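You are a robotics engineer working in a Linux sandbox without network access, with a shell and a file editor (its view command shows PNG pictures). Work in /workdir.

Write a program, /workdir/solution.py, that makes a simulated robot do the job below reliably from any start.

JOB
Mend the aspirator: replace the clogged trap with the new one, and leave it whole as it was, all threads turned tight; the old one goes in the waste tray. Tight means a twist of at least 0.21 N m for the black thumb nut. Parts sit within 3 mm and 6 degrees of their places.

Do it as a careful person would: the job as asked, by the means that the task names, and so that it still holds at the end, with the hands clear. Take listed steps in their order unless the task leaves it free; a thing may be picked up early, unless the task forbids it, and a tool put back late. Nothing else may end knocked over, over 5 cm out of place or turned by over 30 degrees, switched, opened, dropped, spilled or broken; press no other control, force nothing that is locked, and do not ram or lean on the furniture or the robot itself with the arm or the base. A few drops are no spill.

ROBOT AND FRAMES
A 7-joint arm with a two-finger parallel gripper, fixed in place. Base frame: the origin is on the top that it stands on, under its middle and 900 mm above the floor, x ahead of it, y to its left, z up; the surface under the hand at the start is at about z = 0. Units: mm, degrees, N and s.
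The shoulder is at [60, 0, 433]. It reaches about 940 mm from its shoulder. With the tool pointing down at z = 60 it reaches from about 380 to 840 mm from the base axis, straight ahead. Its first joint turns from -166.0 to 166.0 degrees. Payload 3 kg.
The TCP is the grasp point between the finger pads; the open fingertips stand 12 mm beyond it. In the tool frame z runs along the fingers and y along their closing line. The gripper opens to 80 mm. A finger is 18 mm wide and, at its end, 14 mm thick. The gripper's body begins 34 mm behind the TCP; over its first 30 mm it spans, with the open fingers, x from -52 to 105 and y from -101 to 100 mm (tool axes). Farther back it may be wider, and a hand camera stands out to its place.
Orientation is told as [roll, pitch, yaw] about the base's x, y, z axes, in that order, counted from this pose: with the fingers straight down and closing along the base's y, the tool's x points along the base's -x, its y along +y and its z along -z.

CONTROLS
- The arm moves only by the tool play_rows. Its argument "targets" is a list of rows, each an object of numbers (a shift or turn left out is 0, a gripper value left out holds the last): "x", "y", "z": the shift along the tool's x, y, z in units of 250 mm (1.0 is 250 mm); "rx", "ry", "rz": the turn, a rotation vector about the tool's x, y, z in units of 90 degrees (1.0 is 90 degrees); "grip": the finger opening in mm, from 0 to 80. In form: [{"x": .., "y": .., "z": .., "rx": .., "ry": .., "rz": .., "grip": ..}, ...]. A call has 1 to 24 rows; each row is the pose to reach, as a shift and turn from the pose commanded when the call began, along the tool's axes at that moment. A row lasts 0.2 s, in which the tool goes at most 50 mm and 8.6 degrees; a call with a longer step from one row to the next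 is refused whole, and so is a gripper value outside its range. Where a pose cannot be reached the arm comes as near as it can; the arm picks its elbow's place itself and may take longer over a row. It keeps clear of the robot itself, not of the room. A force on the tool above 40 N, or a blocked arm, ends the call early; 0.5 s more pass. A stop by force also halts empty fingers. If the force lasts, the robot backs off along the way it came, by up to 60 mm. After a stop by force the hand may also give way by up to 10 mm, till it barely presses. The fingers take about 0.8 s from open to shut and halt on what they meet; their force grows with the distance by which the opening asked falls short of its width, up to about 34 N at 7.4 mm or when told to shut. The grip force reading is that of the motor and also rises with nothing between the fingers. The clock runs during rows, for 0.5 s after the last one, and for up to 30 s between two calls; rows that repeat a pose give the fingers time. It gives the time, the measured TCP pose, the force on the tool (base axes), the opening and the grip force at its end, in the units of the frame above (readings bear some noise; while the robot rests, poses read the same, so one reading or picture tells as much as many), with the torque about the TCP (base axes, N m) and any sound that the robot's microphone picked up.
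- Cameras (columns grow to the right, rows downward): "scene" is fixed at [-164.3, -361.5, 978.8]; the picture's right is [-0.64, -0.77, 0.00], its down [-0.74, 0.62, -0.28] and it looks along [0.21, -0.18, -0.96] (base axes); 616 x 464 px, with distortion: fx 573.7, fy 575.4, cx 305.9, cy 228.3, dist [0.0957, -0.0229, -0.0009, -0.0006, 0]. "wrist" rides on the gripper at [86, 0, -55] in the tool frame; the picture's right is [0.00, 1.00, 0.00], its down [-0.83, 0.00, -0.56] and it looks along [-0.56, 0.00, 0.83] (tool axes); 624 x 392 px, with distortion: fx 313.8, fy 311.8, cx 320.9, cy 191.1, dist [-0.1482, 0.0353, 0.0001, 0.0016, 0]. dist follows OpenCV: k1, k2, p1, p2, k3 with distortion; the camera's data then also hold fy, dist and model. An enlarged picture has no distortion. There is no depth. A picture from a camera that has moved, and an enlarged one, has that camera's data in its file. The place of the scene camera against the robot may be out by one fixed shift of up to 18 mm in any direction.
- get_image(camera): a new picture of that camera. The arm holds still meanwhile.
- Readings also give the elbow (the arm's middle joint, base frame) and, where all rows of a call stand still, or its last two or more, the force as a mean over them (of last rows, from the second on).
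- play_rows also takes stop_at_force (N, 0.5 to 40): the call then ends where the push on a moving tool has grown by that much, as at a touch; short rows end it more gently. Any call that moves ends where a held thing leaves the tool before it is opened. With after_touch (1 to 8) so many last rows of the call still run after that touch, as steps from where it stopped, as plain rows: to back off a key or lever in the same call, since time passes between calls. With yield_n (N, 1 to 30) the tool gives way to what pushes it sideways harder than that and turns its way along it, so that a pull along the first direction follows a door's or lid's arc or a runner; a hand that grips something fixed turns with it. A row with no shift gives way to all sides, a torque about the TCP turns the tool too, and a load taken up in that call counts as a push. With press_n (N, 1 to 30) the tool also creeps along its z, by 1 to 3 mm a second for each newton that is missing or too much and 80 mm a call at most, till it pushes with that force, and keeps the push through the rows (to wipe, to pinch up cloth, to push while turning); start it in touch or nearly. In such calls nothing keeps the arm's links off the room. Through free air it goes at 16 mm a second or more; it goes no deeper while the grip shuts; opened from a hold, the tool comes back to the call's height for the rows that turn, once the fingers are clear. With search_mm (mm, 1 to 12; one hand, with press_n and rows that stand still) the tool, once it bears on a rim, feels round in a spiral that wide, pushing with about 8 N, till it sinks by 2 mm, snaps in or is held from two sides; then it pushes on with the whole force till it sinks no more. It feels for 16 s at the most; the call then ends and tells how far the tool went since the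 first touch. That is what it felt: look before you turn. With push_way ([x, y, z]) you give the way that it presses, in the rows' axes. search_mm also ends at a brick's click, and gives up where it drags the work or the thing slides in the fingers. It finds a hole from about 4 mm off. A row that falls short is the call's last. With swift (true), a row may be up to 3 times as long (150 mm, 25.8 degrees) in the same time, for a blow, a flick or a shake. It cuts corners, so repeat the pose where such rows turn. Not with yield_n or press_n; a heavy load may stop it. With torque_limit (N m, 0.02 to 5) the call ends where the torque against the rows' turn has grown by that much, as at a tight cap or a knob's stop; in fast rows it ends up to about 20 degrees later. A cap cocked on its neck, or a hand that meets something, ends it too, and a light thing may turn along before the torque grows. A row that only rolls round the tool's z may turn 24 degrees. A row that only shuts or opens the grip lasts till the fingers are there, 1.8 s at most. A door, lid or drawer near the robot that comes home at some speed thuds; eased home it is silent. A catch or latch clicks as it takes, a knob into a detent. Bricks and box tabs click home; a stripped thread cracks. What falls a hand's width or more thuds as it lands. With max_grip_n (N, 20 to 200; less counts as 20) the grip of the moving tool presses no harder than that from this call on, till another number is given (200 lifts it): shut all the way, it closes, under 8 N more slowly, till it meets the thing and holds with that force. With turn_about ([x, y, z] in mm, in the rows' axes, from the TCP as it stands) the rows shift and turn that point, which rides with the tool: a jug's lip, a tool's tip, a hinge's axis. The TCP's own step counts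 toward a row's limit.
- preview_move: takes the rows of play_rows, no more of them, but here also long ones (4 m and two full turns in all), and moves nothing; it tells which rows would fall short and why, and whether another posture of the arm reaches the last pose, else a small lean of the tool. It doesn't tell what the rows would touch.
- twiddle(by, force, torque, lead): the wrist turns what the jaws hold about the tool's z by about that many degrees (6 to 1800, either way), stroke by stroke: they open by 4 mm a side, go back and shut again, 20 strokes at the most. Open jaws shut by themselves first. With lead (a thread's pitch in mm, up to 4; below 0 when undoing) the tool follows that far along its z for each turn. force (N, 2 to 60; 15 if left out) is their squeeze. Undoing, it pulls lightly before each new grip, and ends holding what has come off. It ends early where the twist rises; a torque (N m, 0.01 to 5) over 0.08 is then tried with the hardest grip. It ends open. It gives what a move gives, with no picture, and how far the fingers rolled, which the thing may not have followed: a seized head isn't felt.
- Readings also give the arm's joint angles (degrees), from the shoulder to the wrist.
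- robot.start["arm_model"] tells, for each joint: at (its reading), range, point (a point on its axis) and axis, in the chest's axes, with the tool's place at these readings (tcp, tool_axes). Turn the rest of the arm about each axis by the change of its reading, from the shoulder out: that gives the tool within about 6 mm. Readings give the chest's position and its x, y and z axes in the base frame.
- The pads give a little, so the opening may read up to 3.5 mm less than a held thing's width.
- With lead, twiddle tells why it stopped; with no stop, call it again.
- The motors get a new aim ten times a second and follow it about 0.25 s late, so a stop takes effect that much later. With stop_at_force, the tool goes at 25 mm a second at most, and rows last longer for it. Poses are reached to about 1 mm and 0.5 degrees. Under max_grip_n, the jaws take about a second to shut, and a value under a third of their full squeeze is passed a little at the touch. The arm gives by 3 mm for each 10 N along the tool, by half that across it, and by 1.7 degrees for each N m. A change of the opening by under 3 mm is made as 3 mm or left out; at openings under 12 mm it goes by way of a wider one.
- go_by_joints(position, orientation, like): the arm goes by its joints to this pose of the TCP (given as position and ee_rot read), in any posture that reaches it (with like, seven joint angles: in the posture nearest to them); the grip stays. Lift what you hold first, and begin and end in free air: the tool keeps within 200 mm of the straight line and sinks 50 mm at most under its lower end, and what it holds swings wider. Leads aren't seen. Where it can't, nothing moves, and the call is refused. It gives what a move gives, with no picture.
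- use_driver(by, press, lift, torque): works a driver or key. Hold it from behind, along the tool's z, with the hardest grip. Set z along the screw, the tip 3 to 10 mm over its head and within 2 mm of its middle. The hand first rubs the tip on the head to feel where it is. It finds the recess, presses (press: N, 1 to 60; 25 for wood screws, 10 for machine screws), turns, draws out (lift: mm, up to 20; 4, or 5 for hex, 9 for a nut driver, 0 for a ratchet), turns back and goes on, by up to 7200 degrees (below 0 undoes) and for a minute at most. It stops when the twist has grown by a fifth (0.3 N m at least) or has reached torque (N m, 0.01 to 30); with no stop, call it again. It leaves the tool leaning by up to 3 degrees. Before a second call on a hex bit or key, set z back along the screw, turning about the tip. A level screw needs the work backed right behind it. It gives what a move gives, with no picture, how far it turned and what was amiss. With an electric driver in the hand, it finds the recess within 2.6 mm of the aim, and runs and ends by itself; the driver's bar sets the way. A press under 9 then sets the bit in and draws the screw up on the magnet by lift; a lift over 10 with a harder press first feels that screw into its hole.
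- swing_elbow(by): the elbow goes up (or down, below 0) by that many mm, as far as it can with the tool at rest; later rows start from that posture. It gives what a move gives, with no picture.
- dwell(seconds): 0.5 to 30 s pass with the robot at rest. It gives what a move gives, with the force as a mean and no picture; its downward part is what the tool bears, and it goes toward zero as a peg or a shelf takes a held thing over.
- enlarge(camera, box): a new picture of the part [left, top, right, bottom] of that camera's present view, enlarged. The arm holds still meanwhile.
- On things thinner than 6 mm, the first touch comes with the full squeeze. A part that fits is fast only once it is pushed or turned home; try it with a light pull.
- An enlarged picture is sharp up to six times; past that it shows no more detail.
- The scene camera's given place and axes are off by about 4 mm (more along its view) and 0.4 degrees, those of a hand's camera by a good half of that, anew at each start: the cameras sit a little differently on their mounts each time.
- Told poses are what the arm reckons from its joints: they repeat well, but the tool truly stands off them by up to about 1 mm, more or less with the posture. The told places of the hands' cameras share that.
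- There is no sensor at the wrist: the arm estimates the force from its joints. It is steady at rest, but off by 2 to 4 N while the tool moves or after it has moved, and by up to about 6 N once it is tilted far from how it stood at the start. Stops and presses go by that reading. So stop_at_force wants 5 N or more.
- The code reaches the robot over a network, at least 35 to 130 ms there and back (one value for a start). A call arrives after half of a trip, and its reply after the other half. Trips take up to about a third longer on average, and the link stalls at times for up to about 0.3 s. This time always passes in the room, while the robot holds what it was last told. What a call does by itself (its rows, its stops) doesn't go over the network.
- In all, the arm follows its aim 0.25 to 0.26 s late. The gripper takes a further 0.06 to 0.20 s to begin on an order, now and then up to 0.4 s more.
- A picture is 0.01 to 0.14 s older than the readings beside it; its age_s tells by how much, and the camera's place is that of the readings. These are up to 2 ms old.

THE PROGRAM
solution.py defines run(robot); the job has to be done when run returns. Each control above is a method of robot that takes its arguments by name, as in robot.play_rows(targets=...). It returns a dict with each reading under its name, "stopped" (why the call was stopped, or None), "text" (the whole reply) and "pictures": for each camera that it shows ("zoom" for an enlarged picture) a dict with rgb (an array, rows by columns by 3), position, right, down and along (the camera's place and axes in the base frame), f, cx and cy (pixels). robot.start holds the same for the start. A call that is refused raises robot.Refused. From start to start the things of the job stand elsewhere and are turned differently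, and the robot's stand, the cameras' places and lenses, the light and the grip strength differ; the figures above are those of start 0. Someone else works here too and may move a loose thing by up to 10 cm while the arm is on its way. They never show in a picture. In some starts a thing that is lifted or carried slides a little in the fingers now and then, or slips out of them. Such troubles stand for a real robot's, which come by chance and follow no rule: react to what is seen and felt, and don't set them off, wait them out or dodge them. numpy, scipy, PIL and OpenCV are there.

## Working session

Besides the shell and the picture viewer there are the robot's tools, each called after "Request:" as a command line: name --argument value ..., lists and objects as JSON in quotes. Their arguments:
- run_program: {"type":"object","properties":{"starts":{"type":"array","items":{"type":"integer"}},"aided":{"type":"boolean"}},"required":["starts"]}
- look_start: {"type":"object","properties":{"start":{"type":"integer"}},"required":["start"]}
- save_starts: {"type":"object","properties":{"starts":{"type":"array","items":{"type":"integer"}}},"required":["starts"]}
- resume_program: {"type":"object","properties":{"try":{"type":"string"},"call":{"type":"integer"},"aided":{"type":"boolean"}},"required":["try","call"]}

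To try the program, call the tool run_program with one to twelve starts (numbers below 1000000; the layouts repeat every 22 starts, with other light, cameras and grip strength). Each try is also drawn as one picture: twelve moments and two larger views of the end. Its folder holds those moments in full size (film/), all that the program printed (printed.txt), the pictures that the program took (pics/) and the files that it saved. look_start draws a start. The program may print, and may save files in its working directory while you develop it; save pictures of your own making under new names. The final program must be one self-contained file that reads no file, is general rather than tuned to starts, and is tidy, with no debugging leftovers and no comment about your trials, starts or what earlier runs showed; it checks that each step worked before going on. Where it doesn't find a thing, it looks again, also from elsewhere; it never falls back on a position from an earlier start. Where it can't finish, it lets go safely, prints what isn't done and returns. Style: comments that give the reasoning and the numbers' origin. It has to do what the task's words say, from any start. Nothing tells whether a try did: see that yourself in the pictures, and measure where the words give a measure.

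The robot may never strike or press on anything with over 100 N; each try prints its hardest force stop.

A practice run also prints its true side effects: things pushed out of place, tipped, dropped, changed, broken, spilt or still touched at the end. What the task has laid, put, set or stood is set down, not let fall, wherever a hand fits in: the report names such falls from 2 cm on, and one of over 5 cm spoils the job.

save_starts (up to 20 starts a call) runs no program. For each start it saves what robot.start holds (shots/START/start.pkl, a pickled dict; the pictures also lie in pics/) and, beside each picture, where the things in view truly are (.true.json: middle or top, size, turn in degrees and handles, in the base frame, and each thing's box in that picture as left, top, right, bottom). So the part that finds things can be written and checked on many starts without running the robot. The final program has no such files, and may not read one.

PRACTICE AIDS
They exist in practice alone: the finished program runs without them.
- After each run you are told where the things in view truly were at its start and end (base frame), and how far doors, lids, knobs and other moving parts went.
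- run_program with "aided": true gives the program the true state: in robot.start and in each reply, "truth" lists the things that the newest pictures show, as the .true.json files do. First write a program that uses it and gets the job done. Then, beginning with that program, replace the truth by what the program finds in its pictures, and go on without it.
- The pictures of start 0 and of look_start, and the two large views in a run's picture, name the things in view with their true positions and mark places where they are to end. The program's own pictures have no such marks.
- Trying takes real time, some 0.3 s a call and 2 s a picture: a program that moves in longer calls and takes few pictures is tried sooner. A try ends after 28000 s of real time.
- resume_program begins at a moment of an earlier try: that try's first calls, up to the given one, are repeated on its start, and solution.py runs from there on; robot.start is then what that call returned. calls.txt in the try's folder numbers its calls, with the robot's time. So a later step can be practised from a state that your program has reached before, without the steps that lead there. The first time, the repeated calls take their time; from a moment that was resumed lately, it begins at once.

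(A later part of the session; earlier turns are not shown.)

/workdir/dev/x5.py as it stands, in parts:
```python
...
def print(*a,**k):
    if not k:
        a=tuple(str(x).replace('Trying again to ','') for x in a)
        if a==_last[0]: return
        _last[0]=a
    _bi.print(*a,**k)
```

View /workdir/dev/s101.png

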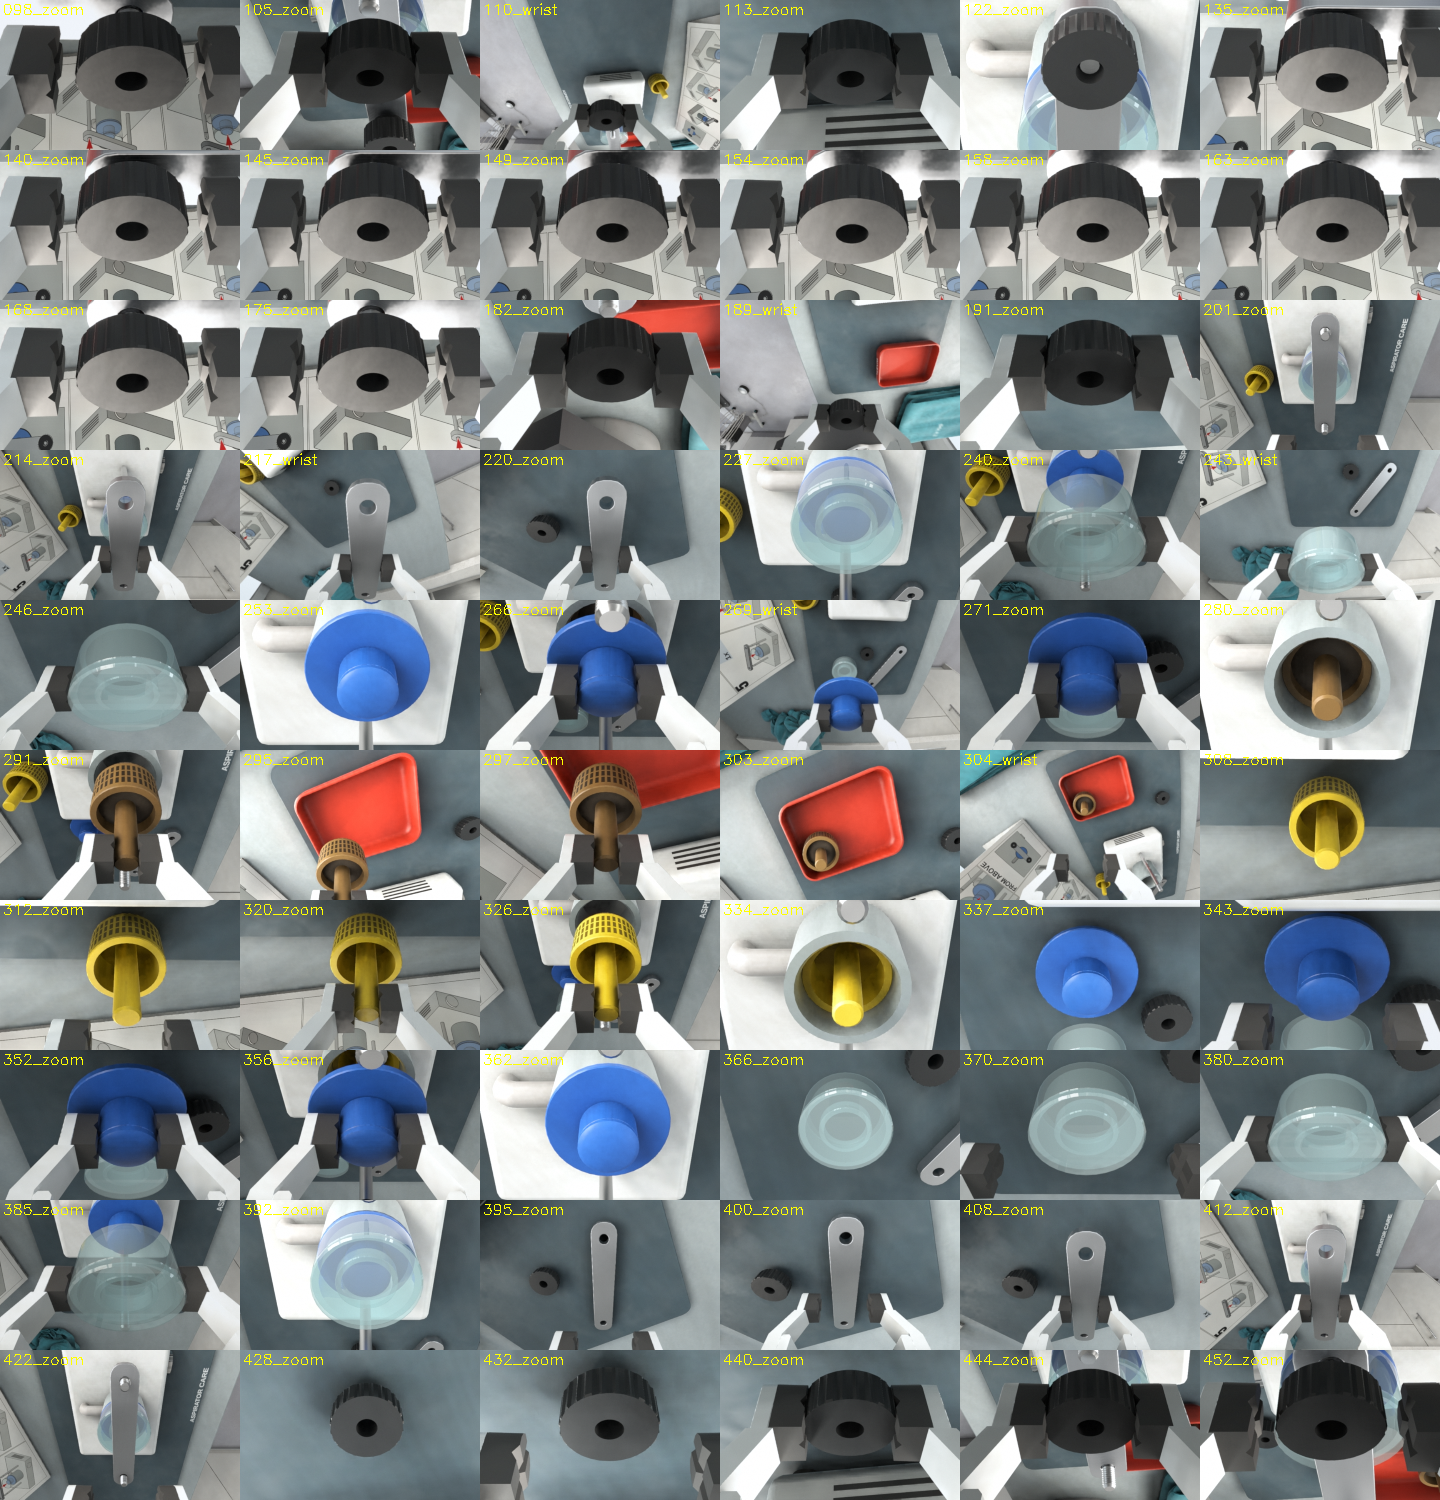

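View /workdir/dev/s92.png

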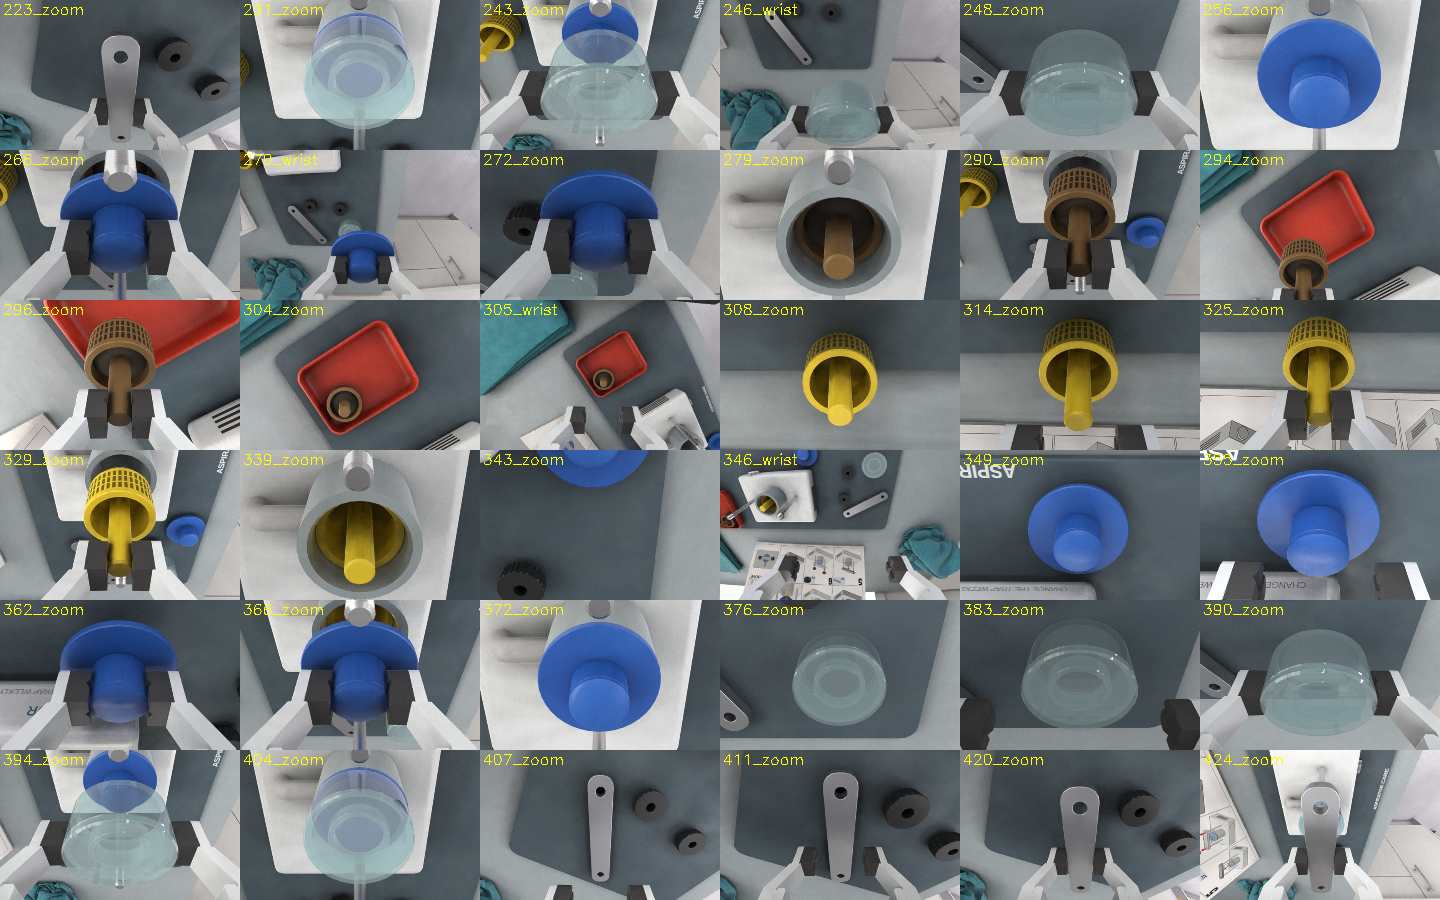

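```bash
cd /workdir && cat > dev/dur.py <<'E'
import sys,glob,os
d=sys.argv[1]
fs=sorted(glob.glob(f'runs/{d}/pics/*.png'),key=lambda f:int(os.path.basename(f).split('_')[0]))[2:]
k=0;t0=0;row=''
for l in open(f'runs/{d}/calls.txt'):
    n,t,_,name=l.split()[:4]; t=float(t)
    if name in('enlarge','get_image'):
        if row.count(' ')>4: print(row[:170])
        row=f'{os.path.basename(fs[k])[:-4]}(call {n}):'; k+=1
    else: row+=' %s%.1f'%('' if name=='play_rows' else name[0],t-t0)
    t0=t
E
python dev/dur.py 034_start101 | sed -n 1,70p
```

```text
028_zoom(call 24): s1.6 s0.9 4.2 3.6
040_zoom(call 33): 3.1 s1.1 1.2 0.8 1.9 2.0 2.0 1.6 0.7 2.0 2.0
090_zoom(call 73): 0.9 3.4 0.7 1.4 0.8 3.2
098_zoom(call 80): 0.9 3.2 0.8 1.3 1.8
113_zoom(call 92): 2.3 1.8 1.0 1.9 1.2 4.2 1.3
122_zoom(call 100): 3.1 s0.8 1.2 0.8 2.0 1.9 1.6 0.8 2.0 2.0 1.9
168_zoom(call 140): 0.8 3.4 0.8 1.4 0.8 3.1
175_zoom(call 147): 0.8 3.4 0.8 1.4 1.8
182_zoom(call 153): 6.9 s0.9 1.5 s1.0 0.8
191_zoom(call 161): 2.3 1.7 1.2 1.8 1.5 s0.9 4.2 1.4
201_zoom(call 170): 3.1 0.8 2.0 2.0 1.3 0.8 2.0 2.0 1.2 0.9 1.6
220_zoom(call 187): 2.4 1.9 1.0 1.7 1.2 1.8
227_zoom(call 194): 2.6 0.8 2.0 2.0 0.8 2.0 2.0 1.9 1.7 1.0 1.6
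246_zoom(call 211): 2.4 2.1 1.0 1.8 1.2 1.9
253_zoom(call 218): 2.8 0.8 2.0 2.0 2.0 1.8 0.8 1.9 1.2 1.0 1.2
271_zoom(call 235): 2.4 1.9 1.2 1.8 1.0 1.4 0.8
280_zoom(call 243): 2.9 0.8 2.0 1.6 0.8 1.9 1.2 1.0 2.6
297_zoom(call 259): 2.4 1.6 1.0 1.8 1.0
312_zoom(call 273): 1.7 0.8 2.0 1.9 1.2 1.0 1.2
320_zoom(call 281): 1.5 3.0 s0.9 3.2
326_zoom(call 286): 0.9 2.0 2.0 4.2 1.6 1.2 1.9
337_zoom(call 297): 3.2 0.8 2.0 2.0
343_zoom(call 302): 1.9 0.8 2.0 2.0 1.9 1.3 0.9 1.2
356_zoom(call 315): 1.0 2.0 2.0 1.0 1.7
370_zoom(call 328): 2.1 0.7 2.0 2.0 2.0 0.8 1.6 1.0 1.2
385_zoom(call 342): 1.0 2.1 1.9 3.6 1.0 1.8
395_zoom(call 352): 3.3 0.8 2.0 2.0
400_zoom(call 357): 1.6 0.7 2.0 1.2 1.0 1.2
412_zoom(call 368): 1.1 1.9 2.0 1.8 4.3 4.3 2.1 1.0 1.8
422_zoom(call 378): 4.6 1.6 s1.5 4.3
432_zoom(call 387): 1.6 0.8 2.0 2.0 1.6 1.0 1.2
444_zoom(call 399): 1.0 1.9 2.0 0.9 3.0 3.2
477_zoom(call 430): 0.9 1.2 2.2 s0.9 4.3
487_zoom(call 440): 1.7 0.7 2.0 2.0 1.2 1.0 1.1
496_zoom(call 448): 1.6 s0.8 1.4 1.1
501_zoom(call 453): 0.9 2.0 1.9 0.8 3.0 3.2
537_zoom(call 488): 1.7 1.2 1.3 0.9 2.0 1.6 0.8 2.0 2.0
548_zoom(call 498): 0.9 0.8 0.9 0.8 0.8 0.8 0.7 0.8 1.2 0.8 0.8 1.5 0.8 0.8 1.6 0.9 0.8 0.8 0.8 0.8 0.7 0.8 0.8 0.8 0.8 0.7 0.8 0.8 0.8 0.8 0.7 0.8 0.8 0.8 0.8 0.7 0.8 0.
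609_zoom(call 558): 0.9 0.8 0.8 0.7 0.8 0.8 0.8 0.7 1.4 0.8 0.9 0.8 0.9 0.8 0.8 0.7 0.8 0.8 0.8 0.7 1.2 0.8 0.7 0.8 0.9 0.8 0.8 0.7 0.8 0.8 1.0
642_zoom(call 590): 0.9 1.2 s0.9 4.1 1.4 1.1 0.8 2.0 2.0 2.0 1.6 0.7 2.0 2.0 2.0
658_zoom(call 606): 0.9 0.8 0.8 0.7 0.8 0.8 0.8 0.8 1.1 0.8 0.8 0.9 0.7 0.8 0.8 0.7 0.8 0.8 0.8 0.8 0.7 0.8 0.8 0.8 0.8 0.7 0.8 0.8 0.8 0.9 0.8 0.8 0.8 0.9 0.8 0.8 0.7 0.
723_zoom(call 670): 0.9 0.9 0.8 0.8 0.7 0.8 0.8 0.7 1.4 0.8 0.8 0.7 0.8 0.8 0.8 0.7 0.8 0.8 1.2
744_zoom(call 690): 0.8 1.2 3.0 1.2 0.7 2.0 2.0 2.0 0.8 1.6 0.8 1.9
757_zoom(call 703): 0.9 0.8 0.7 0.8 0.8 0.8 0.7 0.8 1.2 0.8 0.7 0.8 1.3 0.8 1.0
```

```bash
cd /workdir && grep -n -B4 -A3 -E "40 N|limit" runs/029_start84/trace.txt | cut -c1-260 | head -30; grep -h "set_down/move" runs/029_start79/trace.txt | cut -c1-220
```

```text
236-398.0 park/set_down/go/travel/move [-139.9, 0.3, 65.7] [0.0, -0.1, -120.0] F [1.2, 0.7, 0.3] T -0.02 w 25.1 q [2, 151] -83   
237-  fit 52 park/set_down/measure_hold BAFFLE q 0.70 board [-139.79, 0.45, 37.11] d [-0.0, -0.16, -0.4] tilt 0.0 hand [0.07, 0.22, 28.59]
238-  fit 52 park/set_down/measure_hold BAFFLE q 0.79 board [-140.07, 0.58, 37.86] d [0.31, -0.2, -1.16] tilt 0.6 hand [0.38, 0.19, 27.84]
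239-400.5 park/set_down/move [-140.1, 0.4, 41.6] [-0.1, -0.1, -120.0] F [1.1, 1.6, -0.4] T 0.12 w 25.1 q [4, 148] -86   
240:402.0 park/set_down/move [-140.2, 0.5, 36.1] [-0.1, -0.1, -120.0] F [1.5, -0.1, -1.4] T -0.02 w 25.1 q [4, 148] -86  stopped in row 4: the force on the tool passed its limit at 40 N (the readings are from after the stop); the c 
241-403.0 park/set_down/let_go/grip [-140.2, 0.5, 36.0] [-0.1, -0.1, -120.0] F [1.7, -0.4, -0.5] T 0.02 w 42.9 q [4, 148] -86   
242-404.9 park/set_down/let_go/rise/move [-140.7, 0.2, 111.4] [0.0, -0.1, -120.0] F [2.0, 1.7, -2.1] T -0.16 w 42.9 q [-4, 154] -76   
243-405.9 dispose/take/locate/go/travel/rise/move [-140.9, 0.2, 190.9] [-0.1, -0.1, -120.0] F [0.6, -0.2, -1.5] T -0.11 w 42.9 q [-25, 159] -60   
166.8 park/set_down/move [-169.6, 0.2, 27.0] [0.1, 0.2, -130.2] F [-0.7, 0.5, 0.9] T 0.02 w 28.1 q [6, 89] 47   
168.3 park/set_down/move [-169.8, 0.1, 22.8] [0.1, 0.2, -130.2] F [0.7, 0.6, 1.3] T 0.04 w 28.1 q [7, 88] 47  stopped in row 4: the force on the tool changed by as much as was asked; the commanded pose now lies on the ro
284.9 park/set_down/move [159.6, -80.0, 27.6] [0.0, 0.1, -131.0] F [0.4, 0.3, -0.3] T 0.03 w 28.1 q [-20, 146] 75   
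286.1 park/set_down/move [159.2, -79.8, 23.7] [0.0, 0.1, -131.0] F [1.1, 0.2, -1.0] T 0.07 w 28.1 q [-21, 146] 76  stopped in row 3: the force on the tool changed by as much as was asked; the commanded pose now lies on t
328.3 park/set_down/move [-180.7, -70.2, 27.3] [-0.1, -0.4, 57.0] F [1.3, 1.5, -1.3] T 0.07 w 23.3 q [13, 85] 48   
329.8 park/set_down/move [-181.1, -70.3, 21.9] [-0.1, -0.4, 57.0] F [1.3, 2.1, 1.2] T 0.06 w 23.3 q [12, 84] 48  stopped in row 5: the force on the tool changed by as much as was asked; the commanded pose now lies on the
373.2 park/set_down/move [-209.7, 49.9, 33.4] [0.1, 0.1, 57.0] F [0.5, 0.1, 0.3] T 0.06 w 58.0 q [12, 74] 40   
374.7 park/set_down/move [-210.3, 50.3, 28.6] [0.1, 0.0, 57.0] F [-0.6, 0.2, 0.9] T 0.0 w 58.0 q [12, 73] 40  stopped in row 5: the force on the tool changed by as much as was asked; the commanded pose now lies on the ro
410.3 park/set_down/move [-139.3, 50.1, 40.8] [0.1, 0.0, 57.0] F [1.0, 1.2, 0.3] T 0.19 w 25.2 q [11, 96] 37   
411.8 park/set_down/move [-139.9, 50.4, 35.4] [0.1, 0.0, 57.0] F [-2.4, 0.2, -0.9] T 0.06 w 25.2 q [11, 96] 38  stopped in row 5: the force on the tool changed by as much as was asked; the commanded pose now lies on the 
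446.2 dispose/set_down/move [208.7, 83.1, 78.3] [-0.1, -0.2, 35.7] F [-0.4, 0.4, -0.2] T 0.03 w 11.8 q [-8, 163] 40   
447.5 dispose/set_down/move [208.5, 83.4, 74.4] [-0.1, -0.2, 35.7] F [2.5, 0.7, -1.3] T 0.06 w 11.8 q [-8, 162] 40  stopped in row 4: the force on the tool changed by as much as was asked; the commanded pose now lies on 
486.6 fit_in/lower_onto/hold_straight/park/set_down/move [129.8, 100.3, 74.4] [0.0, 8.0, -33.1] F [0.1, -0.3, 1.2] T 0.01 w 11.8 q [12, 149] 23   
488.0 fit_in/lower_onto/hold_straight/park/set_down/move [130.3, 100.1, 69.3] [0.0, 8.0, -33.1] F [1.8, 0.7, 0.9] T -0.03 w 11.8 q [12, 148] 23  stopped in row 4: the force on the tool changed by as much as was asked; th
627.0 fit_in/lower_onto/hold_straight/park/set_down/move [-230.7, 20.0, 33.9] [0.0, -11.7, -3.0] F [0.0, -0.2, 0.6] T 0.17 w 57.5 q [-7, 75] 59   
628.4 fit_in/lower_onto/hold_straight/park/set_down/move [-231.1, 19.7, 29.0] [0.0, -11.7, -3.0] F [0.1, 0.0, 1.6] T -0.04 w 57.5 q [-7, 74] 59  stopped in row 4: the force on the tool changed by as much as was asked; th
```

View /workdir/dev/s95.png

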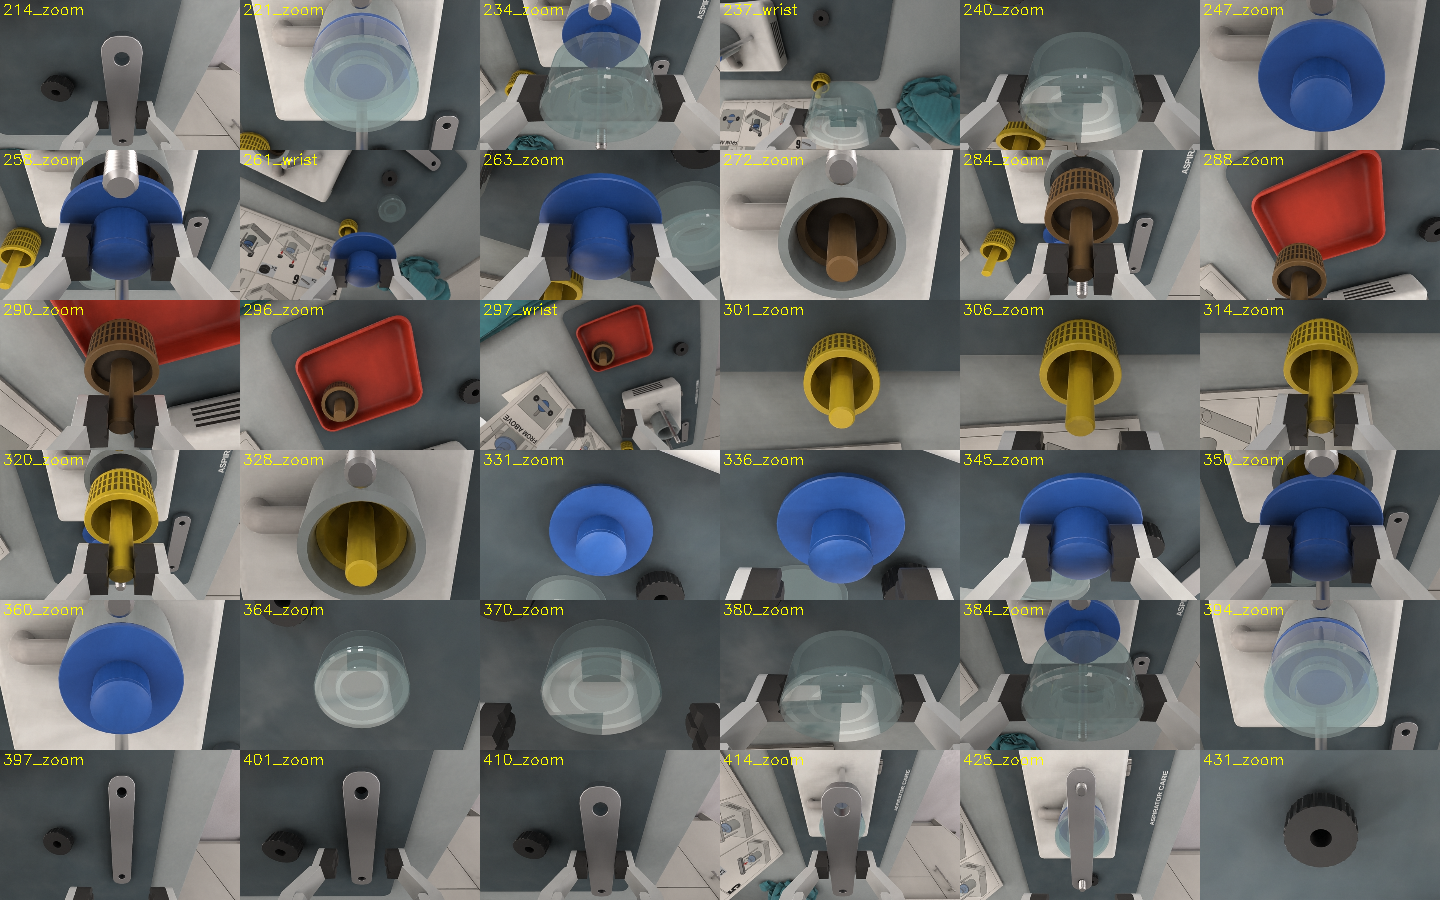

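```bash
cd /workdir && python - <<'E'
import glob,cv2,numpy as np,os
def pics(s): return sorted(glob.glob(f'runs/034_start{s}/pics/*.png'),key=lambda f:int(os.path.basename(f).split('_')[0]))
def tile(f,t,size):
    im=cv2.resize(cv2.imread(f),size); cv2.putText(im,t,(2,12),0,0.4,(0,255,255),1); return im
rows=[]
for s in (96,97,102):
    ims=[tile(f,f'{s}:'+os.path.basename(f)[:3],(130,82)) for f in pics(s)[44:116]]
    rows+=[np.hstack(ims[i:i+12]) for i in range(0,72,12)]
cv2.imwrite('dev/s3.png',np.vstack(rows))
ims=[]
for s in range(91,103):
    last=None
    for f in pics(s)[55:80]:
        if 'zoom' not in f: continue
        im=cv2.imread(f).astype(float); h,w,_=im.shape; c=im[h//4:3*h//4,w//3:2*w//3]; b,g,r=np.moveaxis(c/(c.sum(2,keepdims=True)+10),2,0)
        if ((g-b>.2)&(g>.72*r)).mean()>.15: last=f
    ims.append(tile(last,f'{s}',(260,164)))
cv2.imwrite('dev/straps.png',np.vstack([np.hstack(ims[i:i+4]) for i in range(0,12,4)]))
E
md5sum solution.py runs/034_start101/solution.py
```

```text
2808f6e84dba147d10ab40b109641a6c  solution.py
2808f6e84dba147d10ab40b109641a6c  runs/034_start101/solution.py
```

View /workdir/dev/s3.png

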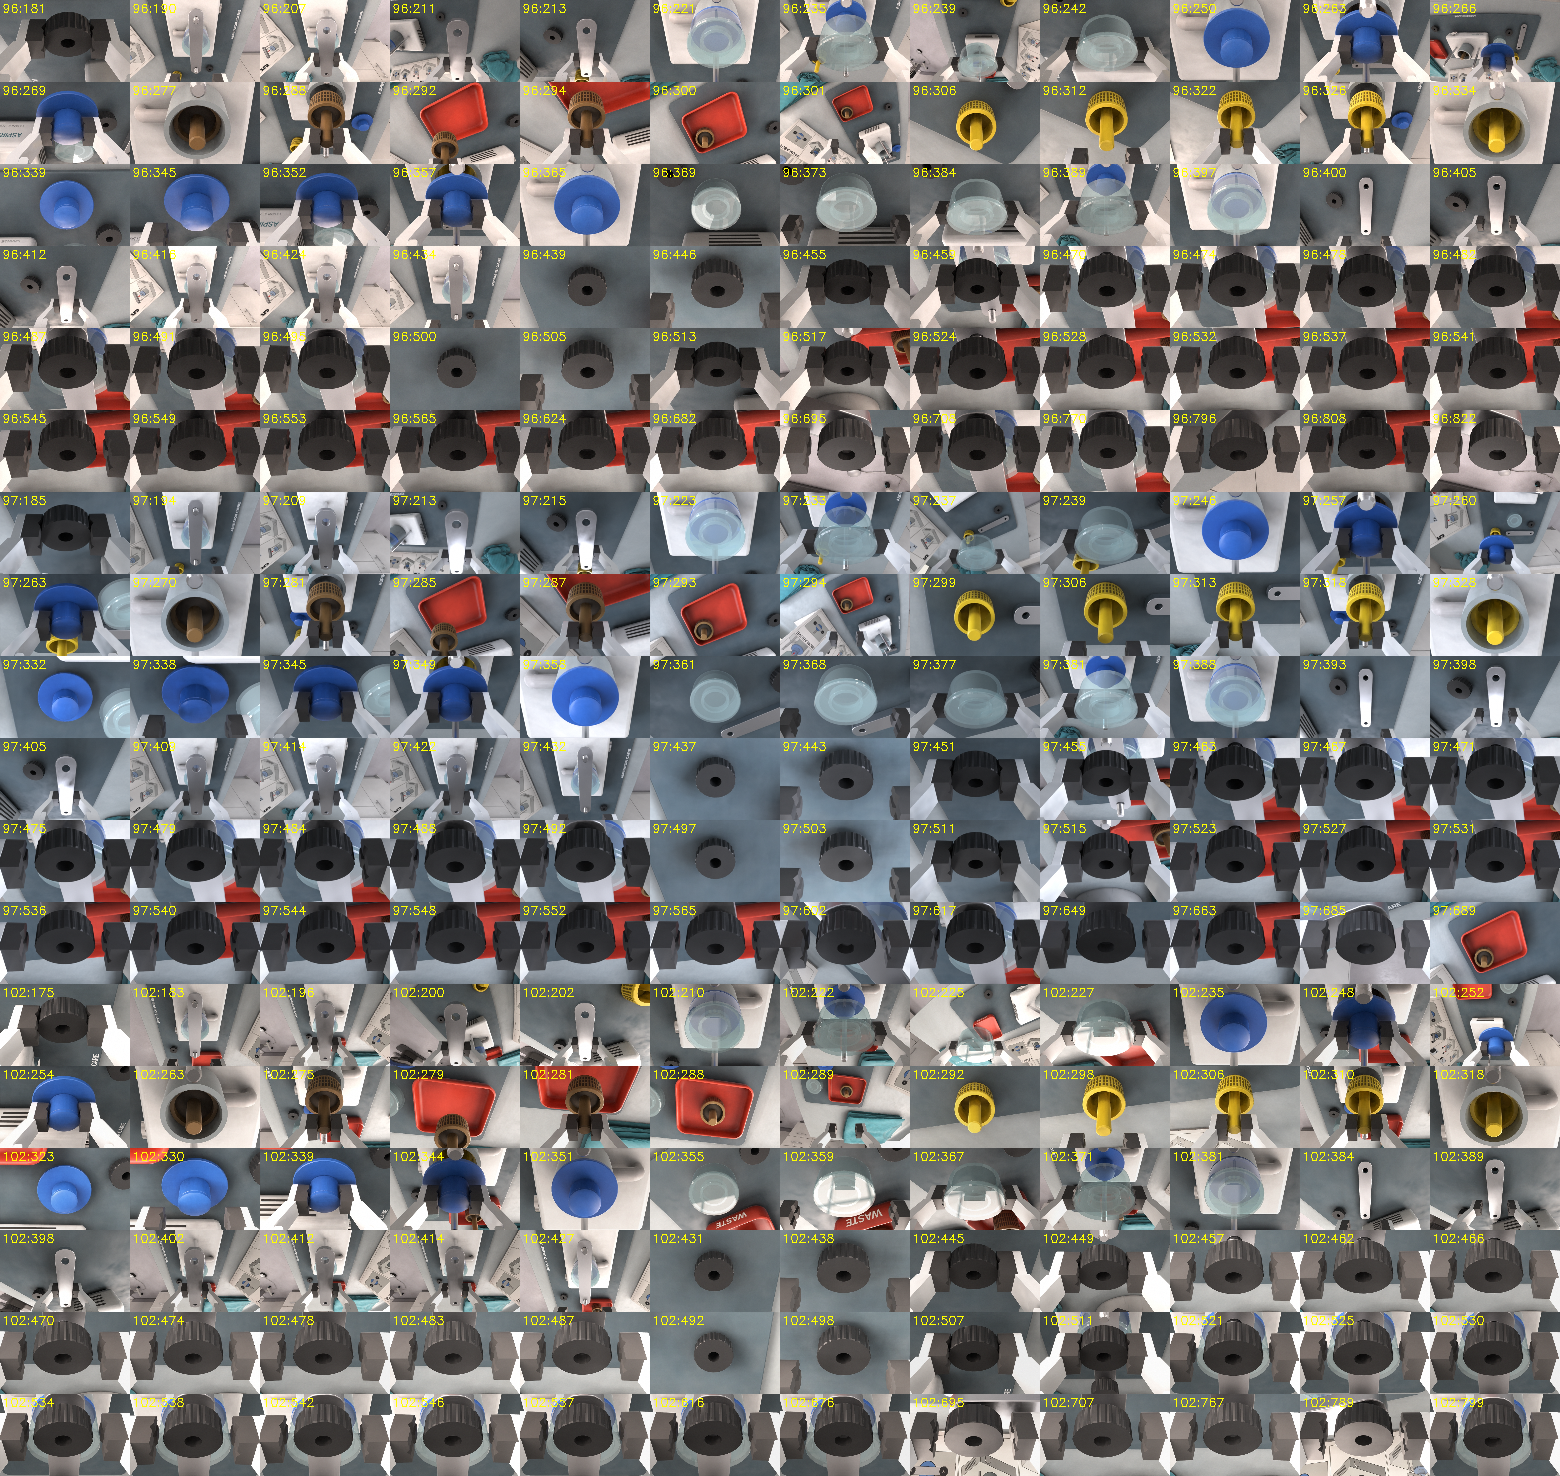

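View /workdir/dev/straps.png

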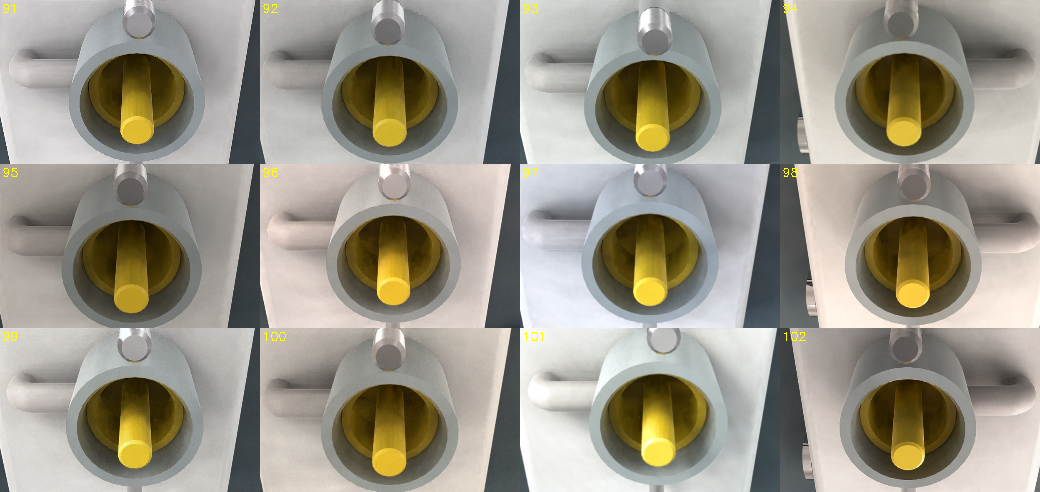

